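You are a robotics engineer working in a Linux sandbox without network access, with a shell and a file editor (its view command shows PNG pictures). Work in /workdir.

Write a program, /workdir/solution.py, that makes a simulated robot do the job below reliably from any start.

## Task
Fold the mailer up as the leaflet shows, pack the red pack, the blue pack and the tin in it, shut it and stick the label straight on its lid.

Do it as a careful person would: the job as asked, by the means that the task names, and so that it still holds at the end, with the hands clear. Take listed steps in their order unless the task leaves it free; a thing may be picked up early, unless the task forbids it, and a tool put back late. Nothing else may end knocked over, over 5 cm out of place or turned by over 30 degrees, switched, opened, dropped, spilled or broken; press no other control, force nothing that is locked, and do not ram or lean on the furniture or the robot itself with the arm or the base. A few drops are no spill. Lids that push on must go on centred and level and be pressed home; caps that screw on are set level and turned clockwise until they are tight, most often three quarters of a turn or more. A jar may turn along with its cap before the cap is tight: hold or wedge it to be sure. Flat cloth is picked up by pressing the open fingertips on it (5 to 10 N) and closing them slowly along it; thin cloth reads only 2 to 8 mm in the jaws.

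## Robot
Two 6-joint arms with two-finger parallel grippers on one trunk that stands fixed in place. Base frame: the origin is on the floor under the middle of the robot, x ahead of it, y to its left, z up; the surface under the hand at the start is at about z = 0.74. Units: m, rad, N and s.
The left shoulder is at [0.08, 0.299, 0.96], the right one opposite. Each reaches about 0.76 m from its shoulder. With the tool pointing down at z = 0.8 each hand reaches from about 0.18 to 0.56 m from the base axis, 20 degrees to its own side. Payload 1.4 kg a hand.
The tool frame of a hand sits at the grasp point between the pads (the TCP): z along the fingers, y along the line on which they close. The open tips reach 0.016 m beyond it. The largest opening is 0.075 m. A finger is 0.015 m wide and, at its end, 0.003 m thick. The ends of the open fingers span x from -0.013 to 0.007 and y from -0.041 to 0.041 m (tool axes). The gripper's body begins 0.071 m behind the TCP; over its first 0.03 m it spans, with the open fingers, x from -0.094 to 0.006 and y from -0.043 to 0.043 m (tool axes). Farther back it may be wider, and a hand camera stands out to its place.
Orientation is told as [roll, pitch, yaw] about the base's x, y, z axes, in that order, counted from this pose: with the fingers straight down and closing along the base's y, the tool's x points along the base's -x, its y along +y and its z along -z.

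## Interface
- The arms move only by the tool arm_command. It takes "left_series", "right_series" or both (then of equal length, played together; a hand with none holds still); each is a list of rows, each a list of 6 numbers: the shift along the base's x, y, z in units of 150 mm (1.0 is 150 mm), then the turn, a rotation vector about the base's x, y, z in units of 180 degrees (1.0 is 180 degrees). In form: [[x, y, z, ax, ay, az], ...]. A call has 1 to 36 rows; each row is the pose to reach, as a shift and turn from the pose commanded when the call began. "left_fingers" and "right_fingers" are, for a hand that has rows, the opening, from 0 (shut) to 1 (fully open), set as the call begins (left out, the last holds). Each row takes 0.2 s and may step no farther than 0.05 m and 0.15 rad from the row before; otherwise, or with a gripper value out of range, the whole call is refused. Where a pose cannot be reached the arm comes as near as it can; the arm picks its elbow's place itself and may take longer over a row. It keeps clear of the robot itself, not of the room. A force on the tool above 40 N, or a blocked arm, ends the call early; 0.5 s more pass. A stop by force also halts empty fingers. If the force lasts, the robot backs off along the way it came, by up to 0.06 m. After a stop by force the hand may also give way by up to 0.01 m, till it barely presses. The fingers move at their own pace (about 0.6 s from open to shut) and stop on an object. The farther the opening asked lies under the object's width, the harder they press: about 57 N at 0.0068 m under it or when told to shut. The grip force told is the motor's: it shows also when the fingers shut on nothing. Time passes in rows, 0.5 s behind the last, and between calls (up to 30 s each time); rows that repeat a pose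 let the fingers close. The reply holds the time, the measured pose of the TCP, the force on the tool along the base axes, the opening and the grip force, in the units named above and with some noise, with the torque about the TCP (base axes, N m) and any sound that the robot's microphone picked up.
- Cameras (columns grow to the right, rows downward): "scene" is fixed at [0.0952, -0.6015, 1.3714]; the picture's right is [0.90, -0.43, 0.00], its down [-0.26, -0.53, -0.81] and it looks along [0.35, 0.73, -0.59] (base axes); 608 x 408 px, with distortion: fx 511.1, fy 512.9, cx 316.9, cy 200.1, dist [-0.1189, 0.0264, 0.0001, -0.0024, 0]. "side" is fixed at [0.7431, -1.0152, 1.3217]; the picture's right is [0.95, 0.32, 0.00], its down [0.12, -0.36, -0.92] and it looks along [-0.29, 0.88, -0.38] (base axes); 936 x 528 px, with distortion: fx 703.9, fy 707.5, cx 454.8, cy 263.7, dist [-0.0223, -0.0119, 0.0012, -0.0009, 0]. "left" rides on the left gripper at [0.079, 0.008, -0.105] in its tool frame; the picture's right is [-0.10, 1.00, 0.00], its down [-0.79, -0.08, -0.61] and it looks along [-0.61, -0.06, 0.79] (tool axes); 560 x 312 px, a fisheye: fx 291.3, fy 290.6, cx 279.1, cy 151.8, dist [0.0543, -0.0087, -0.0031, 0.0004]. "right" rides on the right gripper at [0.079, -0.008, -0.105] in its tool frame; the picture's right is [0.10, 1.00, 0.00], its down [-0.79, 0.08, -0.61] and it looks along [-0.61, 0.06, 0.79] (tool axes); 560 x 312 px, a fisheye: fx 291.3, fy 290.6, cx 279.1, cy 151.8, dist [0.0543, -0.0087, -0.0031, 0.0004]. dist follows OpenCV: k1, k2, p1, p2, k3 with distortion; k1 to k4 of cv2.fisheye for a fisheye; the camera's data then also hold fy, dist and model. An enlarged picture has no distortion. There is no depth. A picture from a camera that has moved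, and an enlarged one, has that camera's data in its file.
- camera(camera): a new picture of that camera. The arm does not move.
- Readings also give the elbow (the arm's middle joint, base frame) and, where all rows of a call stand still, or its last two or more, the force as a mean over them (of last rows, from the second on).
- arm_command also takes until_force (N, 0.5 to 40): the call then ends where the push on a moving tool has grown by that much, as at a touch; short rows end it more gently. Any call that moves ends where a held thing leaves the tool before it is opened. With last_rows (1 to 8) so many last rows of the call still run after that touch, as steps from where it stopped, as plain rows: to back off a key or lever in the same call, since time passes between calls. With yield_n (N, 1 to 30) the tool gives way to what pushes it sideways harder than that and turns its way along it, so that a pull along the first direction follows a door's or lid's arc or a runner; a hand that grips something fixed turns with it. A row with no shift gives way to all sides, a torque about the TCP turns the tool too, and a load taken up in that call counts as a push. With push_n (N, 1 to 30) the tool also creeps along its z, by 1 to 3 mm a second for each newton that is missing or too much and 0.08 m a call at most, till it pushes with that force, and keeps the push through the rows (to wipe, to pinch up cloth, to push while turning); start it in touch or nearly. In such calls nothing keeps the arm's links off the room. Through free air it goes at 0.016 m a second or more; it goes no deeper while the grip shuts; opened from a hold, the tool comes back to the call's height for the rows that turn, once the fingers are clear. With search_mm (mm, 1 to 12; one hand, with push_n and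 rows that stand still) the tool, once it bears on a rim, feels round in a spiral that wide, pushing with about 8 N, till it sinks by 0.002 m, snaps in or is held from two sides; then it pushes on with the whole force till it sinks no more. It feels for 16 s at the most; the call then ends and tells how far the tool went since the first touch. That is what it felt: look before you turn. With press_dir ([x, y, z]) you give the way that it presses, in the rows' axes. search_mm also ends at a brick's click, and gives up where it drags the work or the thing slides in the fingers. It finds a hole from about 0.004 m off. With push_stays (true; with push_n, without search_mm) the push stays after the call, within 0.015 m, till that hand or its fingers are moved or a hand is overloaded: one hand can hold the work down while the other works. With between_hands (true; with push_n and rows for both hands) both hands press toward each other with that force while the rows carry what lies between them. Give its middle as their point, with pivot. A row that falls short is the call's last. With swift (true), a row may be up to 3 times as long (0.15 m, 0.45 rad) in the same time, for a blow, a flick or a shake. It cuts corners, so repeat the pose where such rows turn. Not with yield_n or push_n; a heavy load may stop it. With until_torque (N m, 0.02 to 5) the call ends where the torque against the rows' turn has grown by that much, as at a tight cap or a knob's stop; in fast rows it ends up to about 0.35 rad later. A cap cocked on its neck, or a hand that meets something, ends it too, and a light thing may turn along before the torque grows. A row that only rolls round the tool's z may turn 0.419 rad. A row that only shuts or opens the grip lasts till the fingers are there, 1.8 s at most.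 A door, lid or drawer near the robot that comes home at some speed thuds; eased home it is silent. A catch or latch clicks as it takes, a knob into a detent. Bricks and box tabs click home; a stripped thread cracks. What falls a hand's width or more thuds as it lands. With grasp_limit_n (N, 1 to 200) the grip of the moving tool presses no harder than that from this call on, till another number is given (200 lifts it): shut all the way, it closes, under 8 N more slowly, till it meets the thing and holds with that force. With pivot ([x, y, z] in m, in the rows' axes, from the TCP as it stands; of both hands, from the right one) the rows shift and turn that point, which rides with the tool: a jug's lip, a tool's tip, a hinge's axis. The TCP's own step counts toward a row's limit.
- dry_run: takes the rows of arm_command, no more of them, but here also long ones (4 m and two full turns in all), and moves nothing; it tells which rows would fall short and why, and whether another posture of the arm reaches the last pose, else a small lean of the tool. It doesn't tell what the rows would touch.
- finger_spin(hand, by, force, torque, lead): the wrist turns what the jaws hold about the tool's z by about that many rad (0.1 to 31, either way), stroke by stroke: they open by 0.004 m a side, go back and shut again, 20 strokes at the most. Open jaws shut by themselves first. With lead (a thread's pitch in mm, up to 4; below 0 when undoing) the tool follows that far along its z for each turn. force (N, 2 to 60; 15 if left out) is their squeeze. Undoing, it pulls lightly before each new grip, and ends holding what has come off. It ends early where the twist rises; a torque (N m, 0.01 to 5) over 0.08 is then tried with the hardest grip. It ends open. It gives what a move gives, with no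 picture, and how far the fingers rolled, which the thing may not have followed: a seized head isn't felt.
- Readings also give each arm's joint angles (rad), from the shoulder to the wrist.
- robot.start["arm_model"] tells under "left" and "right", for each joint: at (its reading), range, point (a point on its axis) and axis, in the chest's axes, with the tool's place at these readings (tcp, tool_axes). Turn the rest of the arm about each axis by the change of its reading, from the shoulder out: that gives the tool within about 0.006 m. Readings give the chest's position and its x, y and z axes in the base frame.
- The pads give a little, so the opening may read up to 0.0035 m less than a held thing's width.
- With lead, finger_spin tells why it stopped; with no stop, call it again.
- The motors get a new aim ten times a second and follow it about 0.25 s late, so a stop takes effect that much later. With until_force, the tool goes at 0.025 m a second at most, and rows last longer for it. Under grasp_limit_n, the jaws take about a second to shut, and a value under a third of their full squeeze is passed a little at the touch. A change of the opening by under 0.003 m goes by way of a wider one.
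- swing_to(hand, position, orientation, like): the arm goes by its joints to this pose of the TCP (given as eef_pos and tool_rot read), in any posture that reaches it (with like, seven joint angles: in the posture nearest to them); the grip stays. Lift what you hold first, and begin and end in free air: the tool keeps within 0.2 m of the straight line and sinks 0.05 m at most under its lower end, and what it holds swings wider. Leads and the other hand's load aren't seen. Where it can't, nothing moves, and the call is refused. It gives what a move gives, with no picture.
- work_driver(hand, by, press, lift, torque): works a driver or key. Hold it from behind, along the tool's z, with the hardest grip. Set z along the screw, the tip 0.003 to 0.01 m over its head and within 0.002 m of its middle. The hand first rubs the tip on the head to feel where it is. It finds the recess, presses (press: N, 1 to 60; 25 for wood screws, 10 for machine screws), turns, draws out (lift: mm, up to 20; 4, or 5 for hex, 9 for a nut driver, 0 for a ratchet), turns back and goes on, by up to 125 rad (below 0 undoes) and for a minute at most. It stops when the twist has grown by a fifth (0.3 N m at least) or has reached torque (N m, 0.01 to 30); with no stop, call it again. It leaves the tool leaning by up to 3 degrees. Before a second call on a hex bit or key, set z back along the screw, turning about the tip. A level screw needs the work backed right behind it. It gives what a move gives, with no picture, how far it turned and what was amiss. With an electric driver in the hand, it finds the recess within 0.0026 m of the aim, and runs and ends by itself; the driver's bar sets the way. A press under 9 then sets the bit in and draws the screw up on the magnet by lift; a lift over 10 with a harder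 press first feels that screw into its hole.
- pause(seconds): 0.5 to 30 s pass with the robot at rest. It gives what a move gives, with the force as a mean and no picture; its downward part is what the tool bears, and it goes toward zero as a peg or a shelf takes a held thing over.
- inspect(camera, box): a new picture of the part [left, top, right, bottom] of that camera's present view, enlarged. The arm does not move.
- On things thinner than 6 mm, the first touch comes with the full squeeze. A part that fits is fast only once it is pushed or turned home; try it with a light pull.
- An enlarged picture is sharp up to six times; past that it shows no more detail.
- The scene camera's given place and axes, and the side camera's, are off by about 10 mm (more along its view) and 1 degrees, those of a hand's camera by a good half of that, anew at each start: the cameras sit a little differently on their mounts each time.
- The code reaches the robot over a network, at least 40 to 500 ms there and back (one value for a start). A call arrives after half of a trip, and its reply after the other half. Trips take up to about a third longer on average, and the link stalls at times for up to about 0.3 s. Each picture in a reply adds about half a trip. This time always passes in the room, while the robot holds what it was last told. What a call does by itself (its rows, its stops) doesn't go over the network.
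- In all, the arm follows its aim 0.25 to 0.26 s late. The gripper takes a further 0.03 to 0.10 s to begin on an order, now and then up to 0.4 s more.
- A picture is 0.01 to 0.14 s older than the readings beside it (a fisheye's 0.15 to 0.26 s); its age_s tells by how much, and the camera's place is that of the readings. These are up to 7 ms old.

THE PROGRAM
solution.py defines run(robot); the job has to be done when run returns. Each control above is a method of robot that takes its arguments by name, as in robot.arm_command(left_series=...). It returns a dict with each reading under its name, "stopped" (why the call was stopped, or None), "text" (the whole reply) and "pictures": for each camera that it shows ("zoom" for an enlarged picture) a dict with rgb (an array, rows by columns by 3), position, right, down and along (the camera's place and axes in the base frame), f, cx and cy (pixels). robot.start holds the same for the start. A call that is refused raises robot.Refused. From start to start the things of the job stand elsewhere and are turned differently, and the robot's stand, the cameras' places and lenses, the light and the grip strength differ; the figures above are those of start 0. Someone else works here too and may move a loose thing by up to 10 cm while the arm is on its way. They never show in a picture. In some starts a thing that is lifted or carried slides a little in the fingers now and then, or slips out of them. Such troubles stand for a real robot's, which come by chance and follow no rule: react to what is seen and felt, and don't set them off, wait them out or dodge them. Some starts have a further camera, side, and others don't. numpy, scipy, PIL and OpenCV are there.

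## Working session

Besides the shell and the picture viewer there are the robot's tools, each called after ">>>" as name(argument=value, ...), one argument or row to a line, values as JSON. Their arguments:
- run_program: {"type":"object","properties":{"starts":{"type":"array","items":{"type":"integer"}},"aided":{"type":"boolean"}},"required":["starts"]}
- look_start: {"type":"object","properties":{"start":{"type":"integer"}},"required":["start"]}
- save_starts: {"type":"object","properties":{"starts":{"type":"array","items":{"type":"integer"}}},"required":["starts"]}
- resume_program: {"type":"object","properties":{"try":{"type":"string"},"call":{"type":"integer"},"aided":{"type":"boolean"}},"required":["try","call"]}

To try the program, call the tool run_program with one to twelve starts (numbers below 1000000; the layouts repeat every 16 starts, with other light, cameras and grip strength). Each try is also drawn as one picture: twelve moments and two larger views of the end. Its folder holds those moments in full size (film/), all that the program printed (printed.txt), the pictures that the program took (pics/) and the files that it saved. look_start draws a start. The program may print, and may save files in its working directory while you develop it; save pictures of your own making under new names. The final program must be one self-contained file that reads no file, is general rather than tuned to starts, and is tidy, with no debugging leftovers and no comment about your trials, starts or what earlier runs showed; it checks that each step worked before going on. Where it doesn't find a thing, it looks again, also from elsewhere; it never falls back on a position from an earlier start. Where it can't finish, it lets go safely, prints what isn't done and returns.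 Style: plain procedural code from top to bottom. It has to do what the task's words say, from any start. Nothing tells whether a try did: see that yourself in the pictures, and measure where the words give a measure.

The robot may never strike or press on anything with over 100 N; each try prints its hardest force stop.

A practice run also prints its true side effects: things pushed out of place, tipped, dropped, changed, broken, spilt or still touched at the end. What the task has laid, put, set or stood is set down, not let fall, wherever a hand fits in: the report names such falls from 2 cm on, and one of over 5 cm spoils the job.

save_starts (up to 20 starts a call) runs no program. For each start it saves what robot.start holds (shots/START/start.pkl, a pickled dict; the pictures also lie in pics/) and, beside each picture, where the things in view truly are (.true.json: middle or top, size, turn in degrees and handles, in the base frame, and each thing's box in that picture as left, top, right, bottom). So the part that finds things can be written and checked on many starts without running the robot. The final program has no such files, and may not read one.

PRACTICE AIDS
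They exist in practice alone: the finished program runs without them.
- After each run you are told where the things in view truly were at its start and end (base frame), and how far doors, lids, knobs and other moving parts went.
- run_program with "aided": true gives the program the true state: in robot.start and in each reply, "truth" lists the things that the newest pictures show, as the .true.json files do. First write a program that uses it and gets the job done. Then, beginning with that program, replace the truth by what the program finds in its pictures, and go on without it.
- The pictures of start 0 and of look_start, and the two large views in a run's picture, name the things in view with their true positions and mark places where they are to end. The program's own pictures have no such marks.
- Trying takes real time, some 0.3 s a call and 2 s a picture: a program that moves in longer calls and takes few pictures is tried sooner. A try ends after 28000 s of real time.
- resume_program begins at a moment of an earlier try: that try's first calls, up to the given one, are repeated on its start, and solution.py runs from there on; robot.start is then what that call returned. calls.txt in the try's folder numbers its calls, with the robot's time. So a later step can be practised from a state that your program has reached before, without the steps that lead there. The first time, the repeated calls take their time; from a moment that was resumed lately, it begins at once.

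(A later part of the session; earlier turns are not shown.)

```bash
cd /workdir && cat src/d_shapes.py; grep -h "robot's body" runs/08[0-9]*/printed.txt runs/07*/printed.txt | cut -c1-200 | head -20
```

```text
# ---------------------------------------------------------------- clearances
# The arms are strings of balls (x, y, z, radius); things are blocks (pose, half sizes).

def beads(a, b, radius, count, end_radius=None):
    return np.linspace([*a, radius], [*b, radius if end_radius is None else end_radius], count) / 1000


FINGER = np.concatenate([beads((4.5, 1.3, 14.7), (2.5, 3.5, -12), 1.3, 6, 3.5), beads((1.5, 4.5, -19), (-5, 11, -52), 4.5, 4, 11),
                         beads((-4, 1.3, 14.7), (-48, 4, -38), 1.3, 10, 4), beads((-58, 6, -46), (-86, 9, -58), 6, 3, 9),
                         beads((-8, 3, -4), (-35, 12, -55), 3, 5, 12)])
PALM = np.concatenate([beads((x, -27, -77), (x, 27, -77), 16, 3) for x in (-12, -45, -78)]
                      + [beads((-44, 0, -100), (-44, 0, -170), 31, 4), beads((0, 0, -122), (60, 0, -122), 9, 4),
                         beads((84, 0, -118), (84, 0, -118), 22, 1)])
PEDESTAL = (shift([0.05, 0, 0.685]), np.array([0.1, 0.45, 0.2]))
MAST = (shift([0, 0, 1.2]), np.array([0.04, 0.04, 0.35]))


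def arm_balls(hand, q, opening, truly=True):
    """Balls that cover the fingers, the hand and the arm at joint readings (..., 6), truly or as the robot reckons."""
    arm = S[hand]
    T, axes, p = chain(arm, q + arm['offset'] + arm['sag'] * gravity_load(arm, q) if truly else q)
    finger = FINGER + [0, opening / 2, 0, 0]
    local = np.concatenate([finger, finger * [1, -1, 1, 1], PALM * [1, 1 + 11 * opening, 1, 1], arm['load']])
    middles = [local[:, :3] @ np.swapaxes(T[..., :3, :3], -1, -2) + T[..., None, :3, 3]]
    forearm = p[..., 3, :] - p[..., 2, :]
    knee = p[..., 2, :] + 0.057 * forearm + 0.231 * np.cross(forearm, axes[..., 2, :])
    radii = [local[:, 3]]
    for a, b, sizes in ((p[..., 4, :], p[..., 4, :] + 0.034 * side_of(hand) * axes[..., 4, :], [40, 39]),
                        (p[..., 3, :], knee, [54, 52, 48, 44] + [40] * 4), (p[..., 2, :], p[..., 1, :], [40] * 7)):
        middles.append(np.linspace(a, b, len(sizes), axis=-2))
        radii.append(np.array(sizes) / 1000)
    return app(arm['base'] if truly else np.eye(4), np.concatenate(middles, -2)), np.concatenate(radii)


def block_gap(balls, block):
    beyond = np.abs(app(inv(block[0]), balls[0])) - block[1]
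    return (np.linalg.norm(np.maximum(beyond, 0), axis=-1) + np.minimum(beyond.max(-1), 0) - balls[1]).min(-1)


def pedestal_gap(hand, q, opening):
    """How much nearer to its pedestal the robot would let the hand come."""
    middles, radii = arm_balls(hand, q, opening, False)
    return block_gap((middles[..., 2 * len(FINGER):-12, :], radii[2 * len(FINGER):-12]), PEDESTAL) - 0.016


def ball_gap(a, b):
    square = (a[0] ** 2).sum(-1)[..., None] + (b[0] ** 2).sum(-1)[..., None, :] - 2 * a[0] @ np.swapaxes(b[0], -1, -2)
    return (np.sqrt(np.maximum(square, 0)) - a[1][:, None] - b[1]).min((-1, -2))


def panel_gaps(balls, name, frame):
    """Each ball's distance from a panel."""
    local, outline = app(inv(frame), balls[0]), cv2.convexHull(np.float32(PANELS[name][3]))[:, 0] / 1000
    normals = unit((np.roll(outline, -1, 0) - outline)[:, ::-1] * [1, -1])
    beside, above = (local[..., :2] @ normals.T - (outline * normals).sum(1)).max(-1), np.abs(local[..., 2]) - HALF
    return np.hypot(np.maximum(beside, 0), np.maximum(above, 0)) - balls[1]


def clearances(hand, q, opening, angles):
    """The arm's distances from the mailer, the table, other things and the robot itself, at joint readings (..., 6)."""
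    balls, partner = arm_balls(hand, q, opening), S[other(hand)]
    frames = panel_frames(S['box'], angles)
    near = (balls[0][..., :-10, :], balls[1][:-10])
    told = partner['aim'] + joint_load(partner, partner['aim'], partner['push']) / STIFFNESS
    card = np.min([panel_gaps(near, name, frames[name]) for name in PANELS], 0)
    ends = np.flatnonzero(np.tile(FINGER[:, 2] > -0.015, 2))
    return dict(mailer=card.min(-1), body=np.delete(card, ends, -1).min(-1),
                table=(near[0][..., 2] - near[1]).min(-1) - TABLE,
                things=np.min([block_gap(near, block) for block in [MAST, *S['things'].values()]], 0),
                pedestal=np.minimum(pedestal_gap(hand, q, opening), block_gap(near, PEDESTAL) - 0.005),
                partner=np.min([ball_gap(balls, arm_balls(other(hand), posture, partner['opening']))
                                for posture in (partner['aim'], told, *partner.get('plan', []))], 0) - 0.015)
   [call 472] {'right hand out of reach, approached as far as the arm can': "row 17 (row 17: the arm would meet the robot's body; short by 0.004 m and 0.07 rad)"}
   [call 474] {'right hand out of reach, approached as far as the arm can': "row 1 (row 1: the arm would meet the robot's body; short by 0.008 m and 0.087 rad)"}
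   [call 476] {'right hand out of reach, approached as far as the arm can': "row 1 (row 1: the arm would meet the robot's body; short by 0.009 m and 0.087 rad)"}
   [call 478] {'right hand out of reach, approached as far as the arm can': "row 1 (row 1: the arm would meet the robot's body; short by 0.009 m and 0.07 rad)"}
   [call 278] {'left hand out of reach, approached as far as the arm can': "row 2 (row 2: the arm would meet the robot's body; short by 0.006 m and 0.017 rad)"}
   [call 279] {'left hand out of reach, approached as far as the arm can': "row 1 (row 1: the arm would meet the robot's body; short by 0.013 m and 0.035 rad)"}
   [call 289] {'left hand out of reach, approached as far as the arm can': "row 2 (row 2: the arm would meet the robot's body; short by 0.006 m and 0.0 rad)"}
   [call 290] {'left hand out of reach, approached as far as the arm can': "row 1 (row 1: the arm would meet the robot's body; short by 0.011 m and 0.035 rad)"}
   [call 300] {'left hand out of reach, approached as far as the arm can': "row 2 (row 2: the arm would meet the robot's body; short by 0.006 m and 0.0 rad)"}
   [call 301] {'left hand out of reach, approached as far as the arm can': "row 1 (row 1: the arm would meet the robot's body; short by 0.012 m and 0.035 rad)"}
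   [call 311] {'left hand out of reach, approached as far as the arm can': "row 2 (row 2: the arm would meet the robot's body; short by 0.006 m and 0.0 rad)"}
   [call 312] {'left hand out of reach, approached as far as the arm can': "row 1 (row 1: the arm would meet the robot's body; short by 0.012 m and 0.035 rad)"}
   [call 322] {'left hand out of reach, approached as far as the arm can': "row 2 (row 2: the arm would meet the robot's body; short by 0.006 m and 0.0 rad)"}
   [call 323] {'left hand out of reach, approached as far as the arm can': "row 1 (row 1: the arm would meet the robot's body; short by 0.012 m and 0.035 rad)"}
   [call 333] {'left hand out of reach, approached as far as the arm can': "row 2 (row 2: the arm would meet the robot's body; short by 0.006 m and 0.0 rad)"}
   [call 334] {'left hand out of reach, approached as far as the arm can': "row 1 (row 1: the arm would meet the robot's body; short by 0.012 m and 0.035 rad)"}
   [call 354] {'left hand out of reach, approached as far as the arm can': "row 2 (row 2: the arm would meet the robot's body; short by 0.004 m and 0.017 rad)"}
   [call 355] {'left hand out of reach, approached as far as the arm can': "row 1 (row 1: the arm would meet the robot's body; short by 0.013 m and 0.035 rad)"}
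   [call 365] {'left hand out of reach, approached as far as the arm can': "row 2 (row 2: the arm would meet the robot's body; short by 0.006 m and 0.0 rad)"}
   [call 366] {'left hand out of reach, approached as far as the arm can': "row 1 (row 1: the arm would meet the robot's body; short by 0.012 m and 0.035 rad)"}
```

```bash
cd /workdir && cut -c1-230 runs/090_start23/printed.txt | sed -n 6,48p; echo ......; grep -n -B6 -A4 "call 114" runs/090_start45/printed.txt | cut -c1-230; echo ......;  grep -B8 -A22 "call 410" runs/090_start26/printed.txt | cut -c1-200
```

```text
   wall 0.4860000000000001 0.2404804
MARK find_wares call 62 t=113.8 real=119
   round left 7 [ 40.61  11.73 -16.42] [39.  12.5  6. ]
  steer l at [ 17.1 179.3   4.3] aim [  0. 182.   3.] F [ 4. -1.  6.]r at [ -17.3 -187.7    2.1] aim [  -0. -182.    3.] F [-5.  0.  7.] box d(13 1 -8.4) z742 tilt 0 {'back': 0}
  steer l at [ 14.1 180.4   4. ] aim [  0. 182.   3.] F [ 4. -1.  8.]r at [  -1.2 -187.4    2.6] aim [  -0. -182.    3.] F [-5. -2.  3.] box d(14 1 -6.9) z742 tilt 0 {'back': 0}
  steer l at [ 12.6 180.9   3.8] aim [  0. 182.   3.] F [ 3. -1.  9.]r at [   0.5 -186.6    2.9] aim [  -0. -182.    3.] F [-3. -2.  4.] box d(14 2 -6.9) z742 tilt 0 {'back': 0}
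OBS 76 round err [ 1.6 -0.6  0.2] 0.98 
  steer l at [ 18.  179.3   4.1] aim [  0. 182.   3.] F [ 3. -0.  5.]r at [ -14.4 -186.9    2.1] aim [  -0. -182.    3.] F [-4. -0.  6.] box d(13 1 -5.1) z742 tilt 0 {'back': 0}
  steer l at [ 12.7 180.4   4.2] aim [  0. 182.   3.] F [ 3. -1. 10.]r at [   6.4 -186.     2.8] aim [  -0. -182.    3.] F [-3.  0.  4.] box d(11 1 -3.9) z742 tilt 0 {'back': 0}
  steer l at [  9.1 180.5   4.1] aim [  0. 182.   3.] F [ 3. -0.  7.]r at [   6.3 -184.8    2.5] aim [  -0. -182.    3.] F [-3. -0.  4.] box d(10 1 -3.6) z742 tilt 0 {'back': 0}
OBS 90 round err [ 1.5 -0.8  0.1] 0.98 
  steer l at [ 12.1 179.6   4.1] aim [  0. 182.   3.] F [3. 0. 8.]r at [ -12.1 -188.6    2.1] aim [  -0. -182.    3.] F [-5. -1.  6.] box d(10 1 -3.6) z742 tilt 0 {'back': 0}
  steer l at [ 12.  180.1   4.2] aim [  0. 182.   3.] F [4. 1. 9.]r at [ -11.2 -188.7    2.4] aim [  -0. -182.    3.] F [-5. -1.  7.] box d(10 1 -3.6) z742 tilt 0 {'back': 0}
  steer l at [ 10.1 180.9   4.2] aim [  0. 182.   3.] F [ 5.  0. 10.]r at [  -2.1 -187.6    2.9] aim [  -0. -182.    3.] F [-5. -2.  5.] box d(11 2 -2.4) z742 tilt 0 {'back': 0}
OBS 104 round err [ 1.2 -0.3  0.1] 0.98 
  steer l at [ 12.8 180.7   4.1] aim [  0. 182.   3.] F [4. 0. 6.]r at [  -7.2 -187.8    2.4] aim [  -0. -182.    3.] F [-4. -1.  7.] box d(12 2 -2.4) z742 tilt 0 {'back': 0}
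  steer l at [ 12.7 180.8   4.1] aim [  0. 182.   3.] F [4. 1. 9.]r at [  -7.  -187.9    2.5] aim [  -0. -182.    3.] F [-4. -2.  6.] box d(12 2 -2.1) z742 tilt 0 {'back': 0}
  steer l at [ 11.1 180.9   3.6] aim [  0. 182.   3.] F [4. 1. 8.]r at [  -6.9 -187.6    2.6] aim [  -0. -182.    3.] F [-4. -1.  6.] box d(12 2 -2.1) z742 tilt 0 {'back': 0}
OBS 118 round err [ 2.  -0.3  0.1] 0.98 
  steer l at [ 10.5 180.8   4.2] aim [  0. 182.   3.] F [4. 1. 7.]r at [  -7.  -187.     2.3] aim [  -0. -182.    3.] F [-3. -1.  6.] box d(11 2 -2.1) z742 tilt 0 {'back': 0}
  steer l at [  9.6 180.9   3.9] aim [  0. 182.   3.] F [4. 0. 7.]r at [  -7.5 -187.3    2.3] aim [  -0. -182.    3.] F [-6. -1.  7.] box d(11 2 -2.1) z742 tilt 0 {'back': 0}
  steer l at [  9.4 181.2   3.8] aim [  0. 182.   3.] F [ 4. -0.  8.]r at [  -7.  -187.1    2.6] aim [  -0. -182.    3.] F [-5. -1.  5.] box d(11 2 -2.1) z742 tilt 0 {'back': 0}
OBS 132 round err [ 1.6 -0.5  0.1] 0.98 
  steer l at [  9.4 180.7   4. ] aim [  0. 182.   3.] F [3. 1. 7.]r at [  -8.9 -187.8    2.1] aim [  -0. -182.    3.] F [-4. -1.  6.] box d(11 2 -1.8) z742 tilt 0 {'back': 0}
  steer l at [  9.3 180.9   3.9] aim [  0. 182.   3.] F [ 3. -0.  7.]r at [  -7.1 -187.4    2.7] aim [  -0. -182.    3.] F [-1. -0.  5.] box d(11 2 -1.8) z742 tilt 0 {'back': 0}
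  steer l at [  7.2 181.7   3.9] aim [  0. 182.   3.] F [3. 0. 8.]r at [  -3.  -186.3    3.2] aim [  -0. -182.    3.] F [-0. -1.  6.] box d(12 2 -1.2) z742 tilt 0 {'back': 0}
OBS 146 round err [ 0.7 -0.2  0.2] 0.98 
   plan back plan left -25 [40 13  4] [ 33  12 -24] [37 17  0] [43 12  6]
   seen red pack [-0.5  0.  -0.1]
   aside red pack [0.42 0.41]
  set down 41.6 l at [ 47.2 282.4   8.3] aim [ 48. 282.   9.] F [1. 1. 1.] box d(5 2 0.8) z742 tilt 0 {}
   seen red pack [-1.6  0.7  0.5]
   aside red pack [0.62 0.4 ]
  set down 41.6 l at [239.4 252.8   8. ] aim [241. 254.   9.] F [1. 1. 0.] box d(5 2 1.0) z742 tilt 0 {}
  hold r at [-22.4 -73.4   2.5] aim [-20. -75.   4.] F [ 1. -4. 18.] box d(5 2 1.0) z741 tilt 0 {}
  engaged 1.2 l at [ 73.8 143.4   1.2] aim [ 78. 146.   1.] F [-2. 10.  5.] box d(5 3 0.8) z741 tilt 0 {}
  pried box d(9 1 -1.9) z741 tilt 0 {'back ear L': 16}
Trouble: the left hand cannot reach [0.47 0.28 0.76]
   at back first call 179 l at [ 79.  149.7  42.3] aim [ 78. 148.  43.] F [-0. -1. -1.] r at [-21.4 -76.3   2.3] aim [-21. -75.   4.] F [-0.  0. 18.]
    box d(9 1 -1.9) z741 tilt 0 {'back ear L': 16}
OBS 190 back first err [ 0.7  0.3 -0.2] 0.98 backEL=15/16
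   round left 8 [40.19 12.27  1.17] [39.  12.5  6. ]
  steer l at [ 17.2 179.8   4.2] aim [  0. 182.   3.] F [ 4. -0.  5.]r at [ -10.6 -187.2    2.1] aim [  -0. -182.    3.] F [-3. -2.  6.] box d(15 -1 -3.3) z742 tilt 0 {'back': 0}
......
18-  steer l at [  8.  180.3   2.5] aim [ -0. 182.   3.] F [ 4. -2.  7.]r at [  -5.8 -183.4    2.9] aim [  -0. -182.    3.] F [-2. -3.  5.] box d(34 -4 -9.3) z742 tilt 0 {'back': 0}
19-OBS 97 round err [ 0.8 -0.6 -0.1] 0.98 
20-  steer l at [ 15.3 177.6   3.1] aim [ -0. 182.   3.] F [ 5. -0.  5.]r at [  -5.6 -183.9    2.9] aim [  -0. -182.    3.] F [-3. -3.  5.] box d(24 -1 -6.3) z742 tilt 0 {'back': 0}
21-  steer l at [ 12.3 178.8   2.9] aim [ -0. 182.   3.] F [ 4. -1.  6.]r at [  -4.6 -183.1    3.2] aim [  -0. -182.    3.] F [-2. -2.  6.] box d(23 -0 -5.7) z742 tilt 0 {'back': 0}
22-  steer l at [  9.8 179.1   2.8] aim [ -0. 182.   3.] F [ 5. -1.  8.]r at [  -4.8 -183.2    2.9] aim [  -0. -182.    3.] F [-3. -2.  6.] box d(22 -0 -5.4) z742 tilt 0 {'back': 0}
23-OBS 111 round err [ 0.9  0.1 -0.2] 0.98 
24:   [call 114] {'stopped': 'stopped in row 2 (right hand): the force on the tool passed its limit at 40 N (the readings are from after the stop); the commanded pose is now the measured one'}
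25-Trouble: stopped in row 2 (right hand): the force on the tool passed its limit at 40 N (the readings are from after the stop); the commanded pose is now the measured one
26:   at round call 114 l at [ -7.3 181.1   3.3] aim [ -7. 181.   3.] F [ 0. -0.  2.] r at [  -3.4 -183.5    4.9] aim [  -3. -183.    5.] F [-0.  0. -1.]
27-    box d(8 1 -0.2) z742 tilt 0 {}
28-OBS 127 round err [ 0.5 -0.1 -0.1] 0.98 
29-   round left 26 [39.05 12.59  0.6 ] [37.5 12.5  6. ]
30-  steer l at [ 14.7 179.3   3.1] aim [ -0. 182.   3.] F [4. 0. 5.]r at [  -3.9 -185.3    3.3] aim [  -0. -182.    3.] F [-1. -0.  6.] box d(21 1 -4.8) z742 tilt 0 {'back': 0}
......
  steer l at [-33.4  -4.3  71.4] aim [-35.  -8.  69.] F [1. 2. 3.] box d(15 -11 -1.3) z741 tilt 0 {'lid': 73, 'tuck': 127, 'back': 91}
  off l at [-45.2  -8.7  83.1] aim [-46.  -8.  85.] F [-1.  1.  2.] box d(15 -11 -1.3) z741 tilt 0 {'lid': 73, 'tuck': 102, 'back': 91}
  pressed l at [-52.3 -11.8  56.2] aim [-56.  -8.  58.] F [-1. -0.  8.] box d(15 -11 -1.3) z741 tilt 0 {'front': 89, 'lid': 91, 'tuck': 88, 'front ear L': 90, 'front ear R': 90, 'back ear R': 90, 'out
OBS 400 tuck err [ 1.   1.7 -0.4] 0.98 back=92/-178 wingL=90/91 wingR=92/93 lid=90/nan tuck=90/nan
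MARK shut_lid call 400 t=890.3 real=1730
   label contrast 119.7496
   seen label [ 0.9 -0.4  0. ]
   roomiest label right -3
   [call 410] {'stopped': 'stopped in row 1 (right hand): the force on the tool passed its limit at 40 N (the readings are from after the stop); the commanded pose is now the measured one'}
Trouble: stopped in row 1 (right hand): the force on the tool passed its limit at 40 N (the readings are from after the stop); the commanded pose is now the measured one
   at label call 410 l at [-42.3 344.8 217.5] aim [-42. 345. 217.] F [-0. -0. -1.] r at [  90.1 -250.5   96.1] aim [  90. -251.   96.] F [-0.  0.  1.]
    box d(16 -10 -0.9) z741 tilt 0 {'back': 91, 'lid': 91, 'front ear R': 90, 'back ear R': 90, 'outer R': 90, 'top R': 81, 'inner R': 98, 'wing R': 93, 'front': 89}
OBS 421 label err [-0.   1.2 -0. ] 0.98 back=93/-178 wingL=90/91 wingR=92/93 lid=90/nan tuck=90/nan
   label contrast 120.06747
   seen label [1.9 0.5 0. ]
   roomiest label right -3
Trouble: the label stayed on the feeder
   at label call 435 l at [-39.  346.5 217.7] aim [-37. 346. 218.] F [ 1. -0.  1.] r at [  0.5 -15.2 153.7] aim [  2. -15. 155.] F [ 3.  1. -1.]
    box d(17 -10 -1.3) z741 tilt 0 {'front': 89, 'back': 91, 'lid': 91, 'tuck': 88, 'top L': 83, 'front ear R': 90, 'outer R': 90, 'top R': 81, 'inner R': 98, 'wing R': 93}
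OBS 444 label err [0.5 0.7 0.1] 0.94 back=92/-178 wingL=90/91 wingR=92/93 lid=90/nan tuck=90/nan
   label contrast 21.114092
Trouble: the label was not found
   at label call 476 l at [-39.7 348.2 217.6] aim [-36. 346. 218.] F [ 0. -0.  1.] r at [ -96.5 -202.7  198.2] aim [ -96. -204.  198.] F [ 2.  1. -0.]
    box d(17 -9 -1.4) z741 tilt 0 {'front': 89, 'lid': 91, 'tuck': 88, 'front ear R': 90, 'back ear R': 90, 'outer R': 90, 'top R': 81, 'inner R': 98, 'wing R': 93, 'back': 91}
OBS 483 label err [0.1 0.5 0.1] 0.94 back=92/-178 wingL=90/91 wingR=92/93 lid=90/nan tuck=90/nan
   label contrast 15.843205
Trouble: the label is not where it was
   at label call 508 l at [-38.5 347.6 217.4] aim [-36. 346. 218.] F [ 1. -1.  1.] r at [   6.7 -205.9  197.2] aim [   6. -206.  198.] F [2. 0. 1.]
    box d(17 -9 -1.4) z741 tilt 0 {'back': 91, 'lid': 91, 'tuck': 88, 'front ear R': 90, 'back ear R': 90, 'outer R': 90, 'top R': 81, 'inner R': 98, 'wing R': 93, 'front': 89}
MARK back_off call 511 t=1089.7 real=2002
Not done: stick the label on, press the label down
  tight: back first l/blue pack=6 front second l/blue pack=6 label r/feeder=-4
                                                                                                                                                                                                        
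```

```bash
cd /workdir && cat src/e_xplan.py src/j_label.py; ls runs/090_start49 | head -30
```

```text
# ---------------------------------------------------------------- choosing where the mailer stands
# A stage is (the creases' angles, {hand: poses on the way to a place}, {hand: poses at that place}).
# All poses are given for the place where the mailer is now.

def make_dots():
    """Points all over the blank, close together along its outer edge, and their panels."""
    inner = [((u / 1000, v / 1000, 0), index) for index, panel in enumerate(PANELS.values())
             for u, v in product(range(-70, 275, 50), range(-175, 176, 50))
             if cv2.pointPolygonTest(np.float32(panel[3]), (u, v), False) > 0]
    return map(np.array, zip(*inner, *zip(RIM[RIM_FREE][::5], RIM_PANEL[RIM_FREE][::5])))


DOTS, DOT_PANEL = make_dots()


def dots_at(spots, angles):
    """The mailer as balls of no size, for spots (..., 3) of x, y and heading."""
    frames = np.array(list(panel_frames(np.eye(4), angles).values()))[DOT_PANEL]
    dots = np.einsum('nij,nj->ni', frames[:, :3, :3], DOTS) + frames[:, :3, 3]
    places = lying(*np.moveaxis(spots, -1, 0))
    return dots @ np.swapaxes(places[..., :3, :3], -1, -2) + places[..., None, :3, 3], np.zeros(len(dots))


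def slide_route(a, b, count):
    """Spots between two others, so that the blank turns about its own middle."""
    def middle(spots):
        return 0.065 * np.stack([np.cos(np.radians(spots[..., 2])), np.sin(np.radians(spots[..., 2])), 0 * spots[..., 2]], -1)
    route = np.linspace(a + middle(a), b + middle(b), count + 1, axis=-2)[..., 1:, :]
    return route - middle(route)


def stage_room(stage, spots, origin):
    """For each spot, the room that a stage has there and on the way from the origin, and the balls that it sweeps."""
    angles, ride, work = stage
    room, swept = [spots[:, 0] - S['edge'] - 0.03], [dots_at(slide_route(origin, spots, 5), angles)]
    if 72 < angles.get('front', 0) < 110:
        room.append(np.maximum(room[0] - 0.024 - 0.0017 * np.abs(spots[:, 2]), 0.003))
    for hand, steps, route in ([(h, steps, slide_route(origin, spots, len(steps))) for h, steps in ride.items()]
                               + [(h, steps, spots[:, None]) for h, steps in work.items()]):
        q, spare = solve(hand, lying(*np.moveaxis(route, -1, 0)) @ inv(S['box']) @ [with_force(step)[0] for step in steps])
        middles, radii = arm_balls(hand, q, 0.03)
        some = np.r_[0:2 * len(FINGER):7, 2 * len(FINGER):len(radii) - 10]
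        swept.append((middles[..., some, :], radii[some]))
        room += [0.1 * spare.min(1) + 0.004, pedestal_gap(hand, q, 0.03).min(1)]
    for block in [S['things'][name] for name in S['things'] if name not in WARES]:
        cramped = np.maximum(0, 0.02 - block_gap(dots_at(origin, angles), block)) * (np.ndim(origin) == 1)
        room.append((block_gap(swept[0], block) + np.linspace(cramped, 0, 5, axis=-1)).min(1) + 0.006)
        room += [block_gap(balls, block).min(1) - 0.004 for balls in swept[1:]]
    return np.min(room, 0), swept


def spot_grid(origin):
    return np.array([origin] + [(x, y, a) for x in np.arange(max(0.29, S['edge'] + 0.045), 0.47, 0.02)
                                for y in np.arange(-0.1, 0.23, 0.025) for a in range(-24, 25, 6)])


def worth(room):
    return np.minimum(room, 0.02) + 20 * np.minimum(room - 0.008, 0)


def bother(spots, origin, swept):
    """The price of a long slide, and of each ware that has to make way."""
    hits = [np.min([block_gap(balls, S['things'][name]).min(1) for balls in swept], 0) < 0.012 for name in WARES if name in S['things']]
    return 0.025 * np.linalg.norm((spots - origin) * [1, 1, 0.003], axis=1) + 0.003 * sum(hits)


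def plan_places(stages):
    """A score, a spot for each stage (for the first, the present one) and all balls that are swept."""
    origin, least, toll, places, sweeps = spot_of(S['box']), 0.02, 0, [], []
    for stage in stages:
        spots = spot_grid(origin) if places else origin[None]
        room, swept = stage_room(stage, spots, origin)
        cost = bother(spots, origin, swept)
        best = np.argmax(worth(room) - cost)
        origin, least, toll = spots[best], min(least, room[best]), toll + cost[best]
        places.append(origin)
        sweeps += [(middles[best], radii) for middles, radii in swept]
        if least < -0.01:
            return -np.inf, None, None
    return least - toll, places, sweeps


def best_plan(choices):
    """Of {choice: stages}, the best choice and its spots; the wares are moved out of its way."""
    plans = {choice: plan_places(stages) for choice, stages in choices.items()}
    choice = max(plans, key=lambda choice: plans[choice][0])
    if plans[choice][1] is None:
        raise Trouble('there is no room to work on the mailer')
    print('   plan', STEP[0], choice, round(plans[choice][0] * 1000), *[(p*[100,100,1]).round().astype(int) for p in plans[choice][1]])  #DEV
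    make_way(plans[choice][2])
    return choice, plans[choice][1]


def has_room(work, least=0.0):
    here = spot_of(S['box'])
    return stage_room((S['angles'], {}, work), here[None], here)[0][0] > least


def free_place(name, grasp, sweeps):
    """A place for a ware toward the far left corner, and its distance from all things and from what will be swept."""
    half, xs = np.array(SIZES[name]) / 2, np.arange(S['edge'] + 0.06, 0.68, 0.015)
    spots = np.array([(x, y, TABLE + half[2]) for x in xs for y in np.arange(0.14, 0.45, 0.015)])
    places = np.array([shift(spot) for spot in spots])
    q, rooms = solve('left', [places @ grasp, places @ grasp_on(name, *PACK_STYLES[name][1])])
    gaps = [*(rooms - 0.03), *pedestal_gap('left', q, 0.07)]
    hand = spots[:, None] + [[0.028 - half[0], 0, 0], [half[0] - 0.028, 0, 0], [0, -0.017, 0], [0, 0.017, 0]], 0.03
    gaps += [block_gap(hand, block) - 0.015 * (n not in WARES) for n, block in S['things'].items() if n != name]
    for middles, radii in sweeps + [dots_at(spot_of(S['box']), S['angles'])]:
        low = middles[..., 2] - radii < TABLE + 0.045
        beyond = np.maximum(np.abs(middles[low] - spots[:, None]) - half, 0)
        gaps.append((np.linalg.norm(beyond, axis=2) - np.broadcast_to(radii, low.shape)[low]).min(1, initial=1))
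    gaps = np.minimum(np.min(gaps, 0), 0.02)
    best = (gaps + spots[:, :2] @ [0.01, 0.02]).argmax()
    return places[best], gaps[best]


def make_way(sweeps):
    """Move the wares that lie where the mailer or the arms will pass, if there is a better place for them."""
    for name in 2 * [name for name in WARES if name in S['things'] and S['holder'] != 'left']:
        gap = min(block_gap(balls, S['things'][name]).min() for balls in sweeps)
        if gap < 0.007 and free_place(name, grasp_on(name, 25), sweeps)[1] > max(gap + 0.008, 0.002):
            put_aside(name, sweeps)
# ---------------------------------------------------------------- the label
# Its frame: origin in its middle, x from the end that overhangs the feeder toward the other.

def label_grips():
    """Jaws on the label's free end, which they bend upward, with the wrist to the right of it by a slant."""
    for bend, slant, camera in ((45, 30, -1), (45, 15, -1), (52, 45, -1), (45, 0, -1), (60, 60, -1), (45, -15, 1), (45, -30, 1)):
        R = ry(bend) @ rz(180 + slant)
        wrist, beside = R[:, 0], camera * R[:, 1]
        yield pose(np.c_[beside, np.cross(beside, wrist), -wrist], [-0.026, -0.0002 * slant, 0.007])


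def label_place():
    return S['box'] @ shift([0.002, -0.015, 0.0595])


def peel_path(grip):
    """The lower finger goes down just beyond the label's end and lifts it, before the jaws shut and peel it off."""
    steps = (0.024 * abs(grip[0, 1]) - 0.027, -0.003), (0.002, 0.001), (0.003, 0.02), (0.012, 0.045), (0.018, 0.088)
    return [S['label'] @ shift([x, 0, z]) @ grip for x, z in steps]


def laying_path(grip):
    """The label's far end touches the lid first, and the rest is swung down about it."""
    return [label_place() @ shift([0.069 - 0.074 * np.cos(a), 0, 0.074 * np.sin(a) - 0.007]) @ grip
            for a in np.radians([55, 40, 25, 12])]


def locate_label():
    """See just where the label lies on its feeder, from close above it."""
    views = [[pose(rz(yaw) @ ry(lean) @ DOWN, S['label'][:3, 3] + rz(yaw)[:, 0] * ahead + 0.075 * UP)]
             for lean, ahead in ((0, 0), (-12, -0.035), (-25, -0.09)) for yaw in (0, 45, 90)]
    go('right', roomiest('right', views, opening=0.075)[0], 0.075)
    keep_still()
    pictures = [look('right')]
    keep('label', pictures)  #DEV
    place, contrast = fit_label(pictures, S['label'])
    print('   label contrast', contrast)  #DEV
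    if contrast < 45:
        set_label(search('right', 'label', spot_label))
        raise Trouble('the label is not where it was')
    set_label(place)
    judge_thing('label')  #DEV


def take_label():
    step('label')  #DEV
    park('left')
    locate_label()
    grip = roomiest('right', label_grips(), lambda grip: peel_path(grip) + laying_path(grip))
    path = peel_path(grip)
    go('right', path[0], 0.04)
    settle(['right'])
    move({'right': path[1:2]}, speed=0.03)
    settle(['right'], rounds=1)
    fingers({'right': 0})
    move({'right': path[2:]}, speed=0.03)
    go('right', raised(laying_path(grip)[0], 0.035))
    if spot_label([look('scene')]) is not None:
        raise Trouble('the label stayed on the feeder')
    return grip


def stick_label():
    grip = take_label()
    step('stick')  #DEV
    path = laying_path(grip)
    move({'right': [raised(path[0], 0.015)]})
    settle(['right'])
    move({'right': path}, speed=0.04)
    leans = product((-90, -60, -30, -120), (0, 12, 24), (40, 50))
    T = roomiest('left', ([touching(at('left', 30, -5, 59.5, *lean), -UP)] for lean in leans))[0]
    go('left', raised(T, 0.015), 0)
    move({'left': [(T, -4 * UP)]}, speed=0.04)
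    fingers({'right': 0.012})
    move({'right': [shift(way('left', -0.035, 0, 0.01)) @ aimed('right')]}, speed=0.03)
    stand_by('right')
    let_go('left')


def press_label():
    """Press the label down along both of its long sides, and see that it lies straight."""
    step('press')  #DEV
    place, contrast = fit_label(observe(), label_place(), 0.03)
    print('   on lid', spot_of(inv(label_place()) @ place) * [1000, 1000, 1], contrast)  #DEV
    if contrast < 35:
        raise Trouble('the label is not seen on the lid')
    spots = [touching(place @ pose(ry(-12) @ DOWN, [x, 0, 0]), -UP) for x in np.linspace(0.036, -0.038, 6)]
    park('right')
    go('left', raised(spots[0], 0.01), 0.036)
    move({'left': [step for T in spots for step in (raised(T, 0.007), T, (T, -2.5 * UP), (T, -5 * UP), (T, -5 * UP), raised(T, 0.007))]},
         speed=0.05)
    let_go('left', 0.04)
    stand_by('left')
    if abs(heading(inv(label_place()) @ place)) > 8:
        print('The label is askew.')
calls.txt
film
film.png
kept_053.pkl
kept_062.pkl
kept_065.pkl
kept_073.pkl
kept_081.pkl
kept_084.pkl
kept_088.pkl
kept_091.pkl
kept_095.pkl
kept_098.pkl
kept_102.pkl
kept_105.pkl
kept_109.pkl
kept_112.pkl
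kept_121.pkl
kept_124.pkl
kept_132.pkl
kept_136.pkl
kept_147.pkl
kept_151.pkl
kept_162.pkl
kept_166.pkl
kept_177.pkl
kept_181.pkl
kept_192.pkl
kept_196.pkl
kept_207.pkl
```

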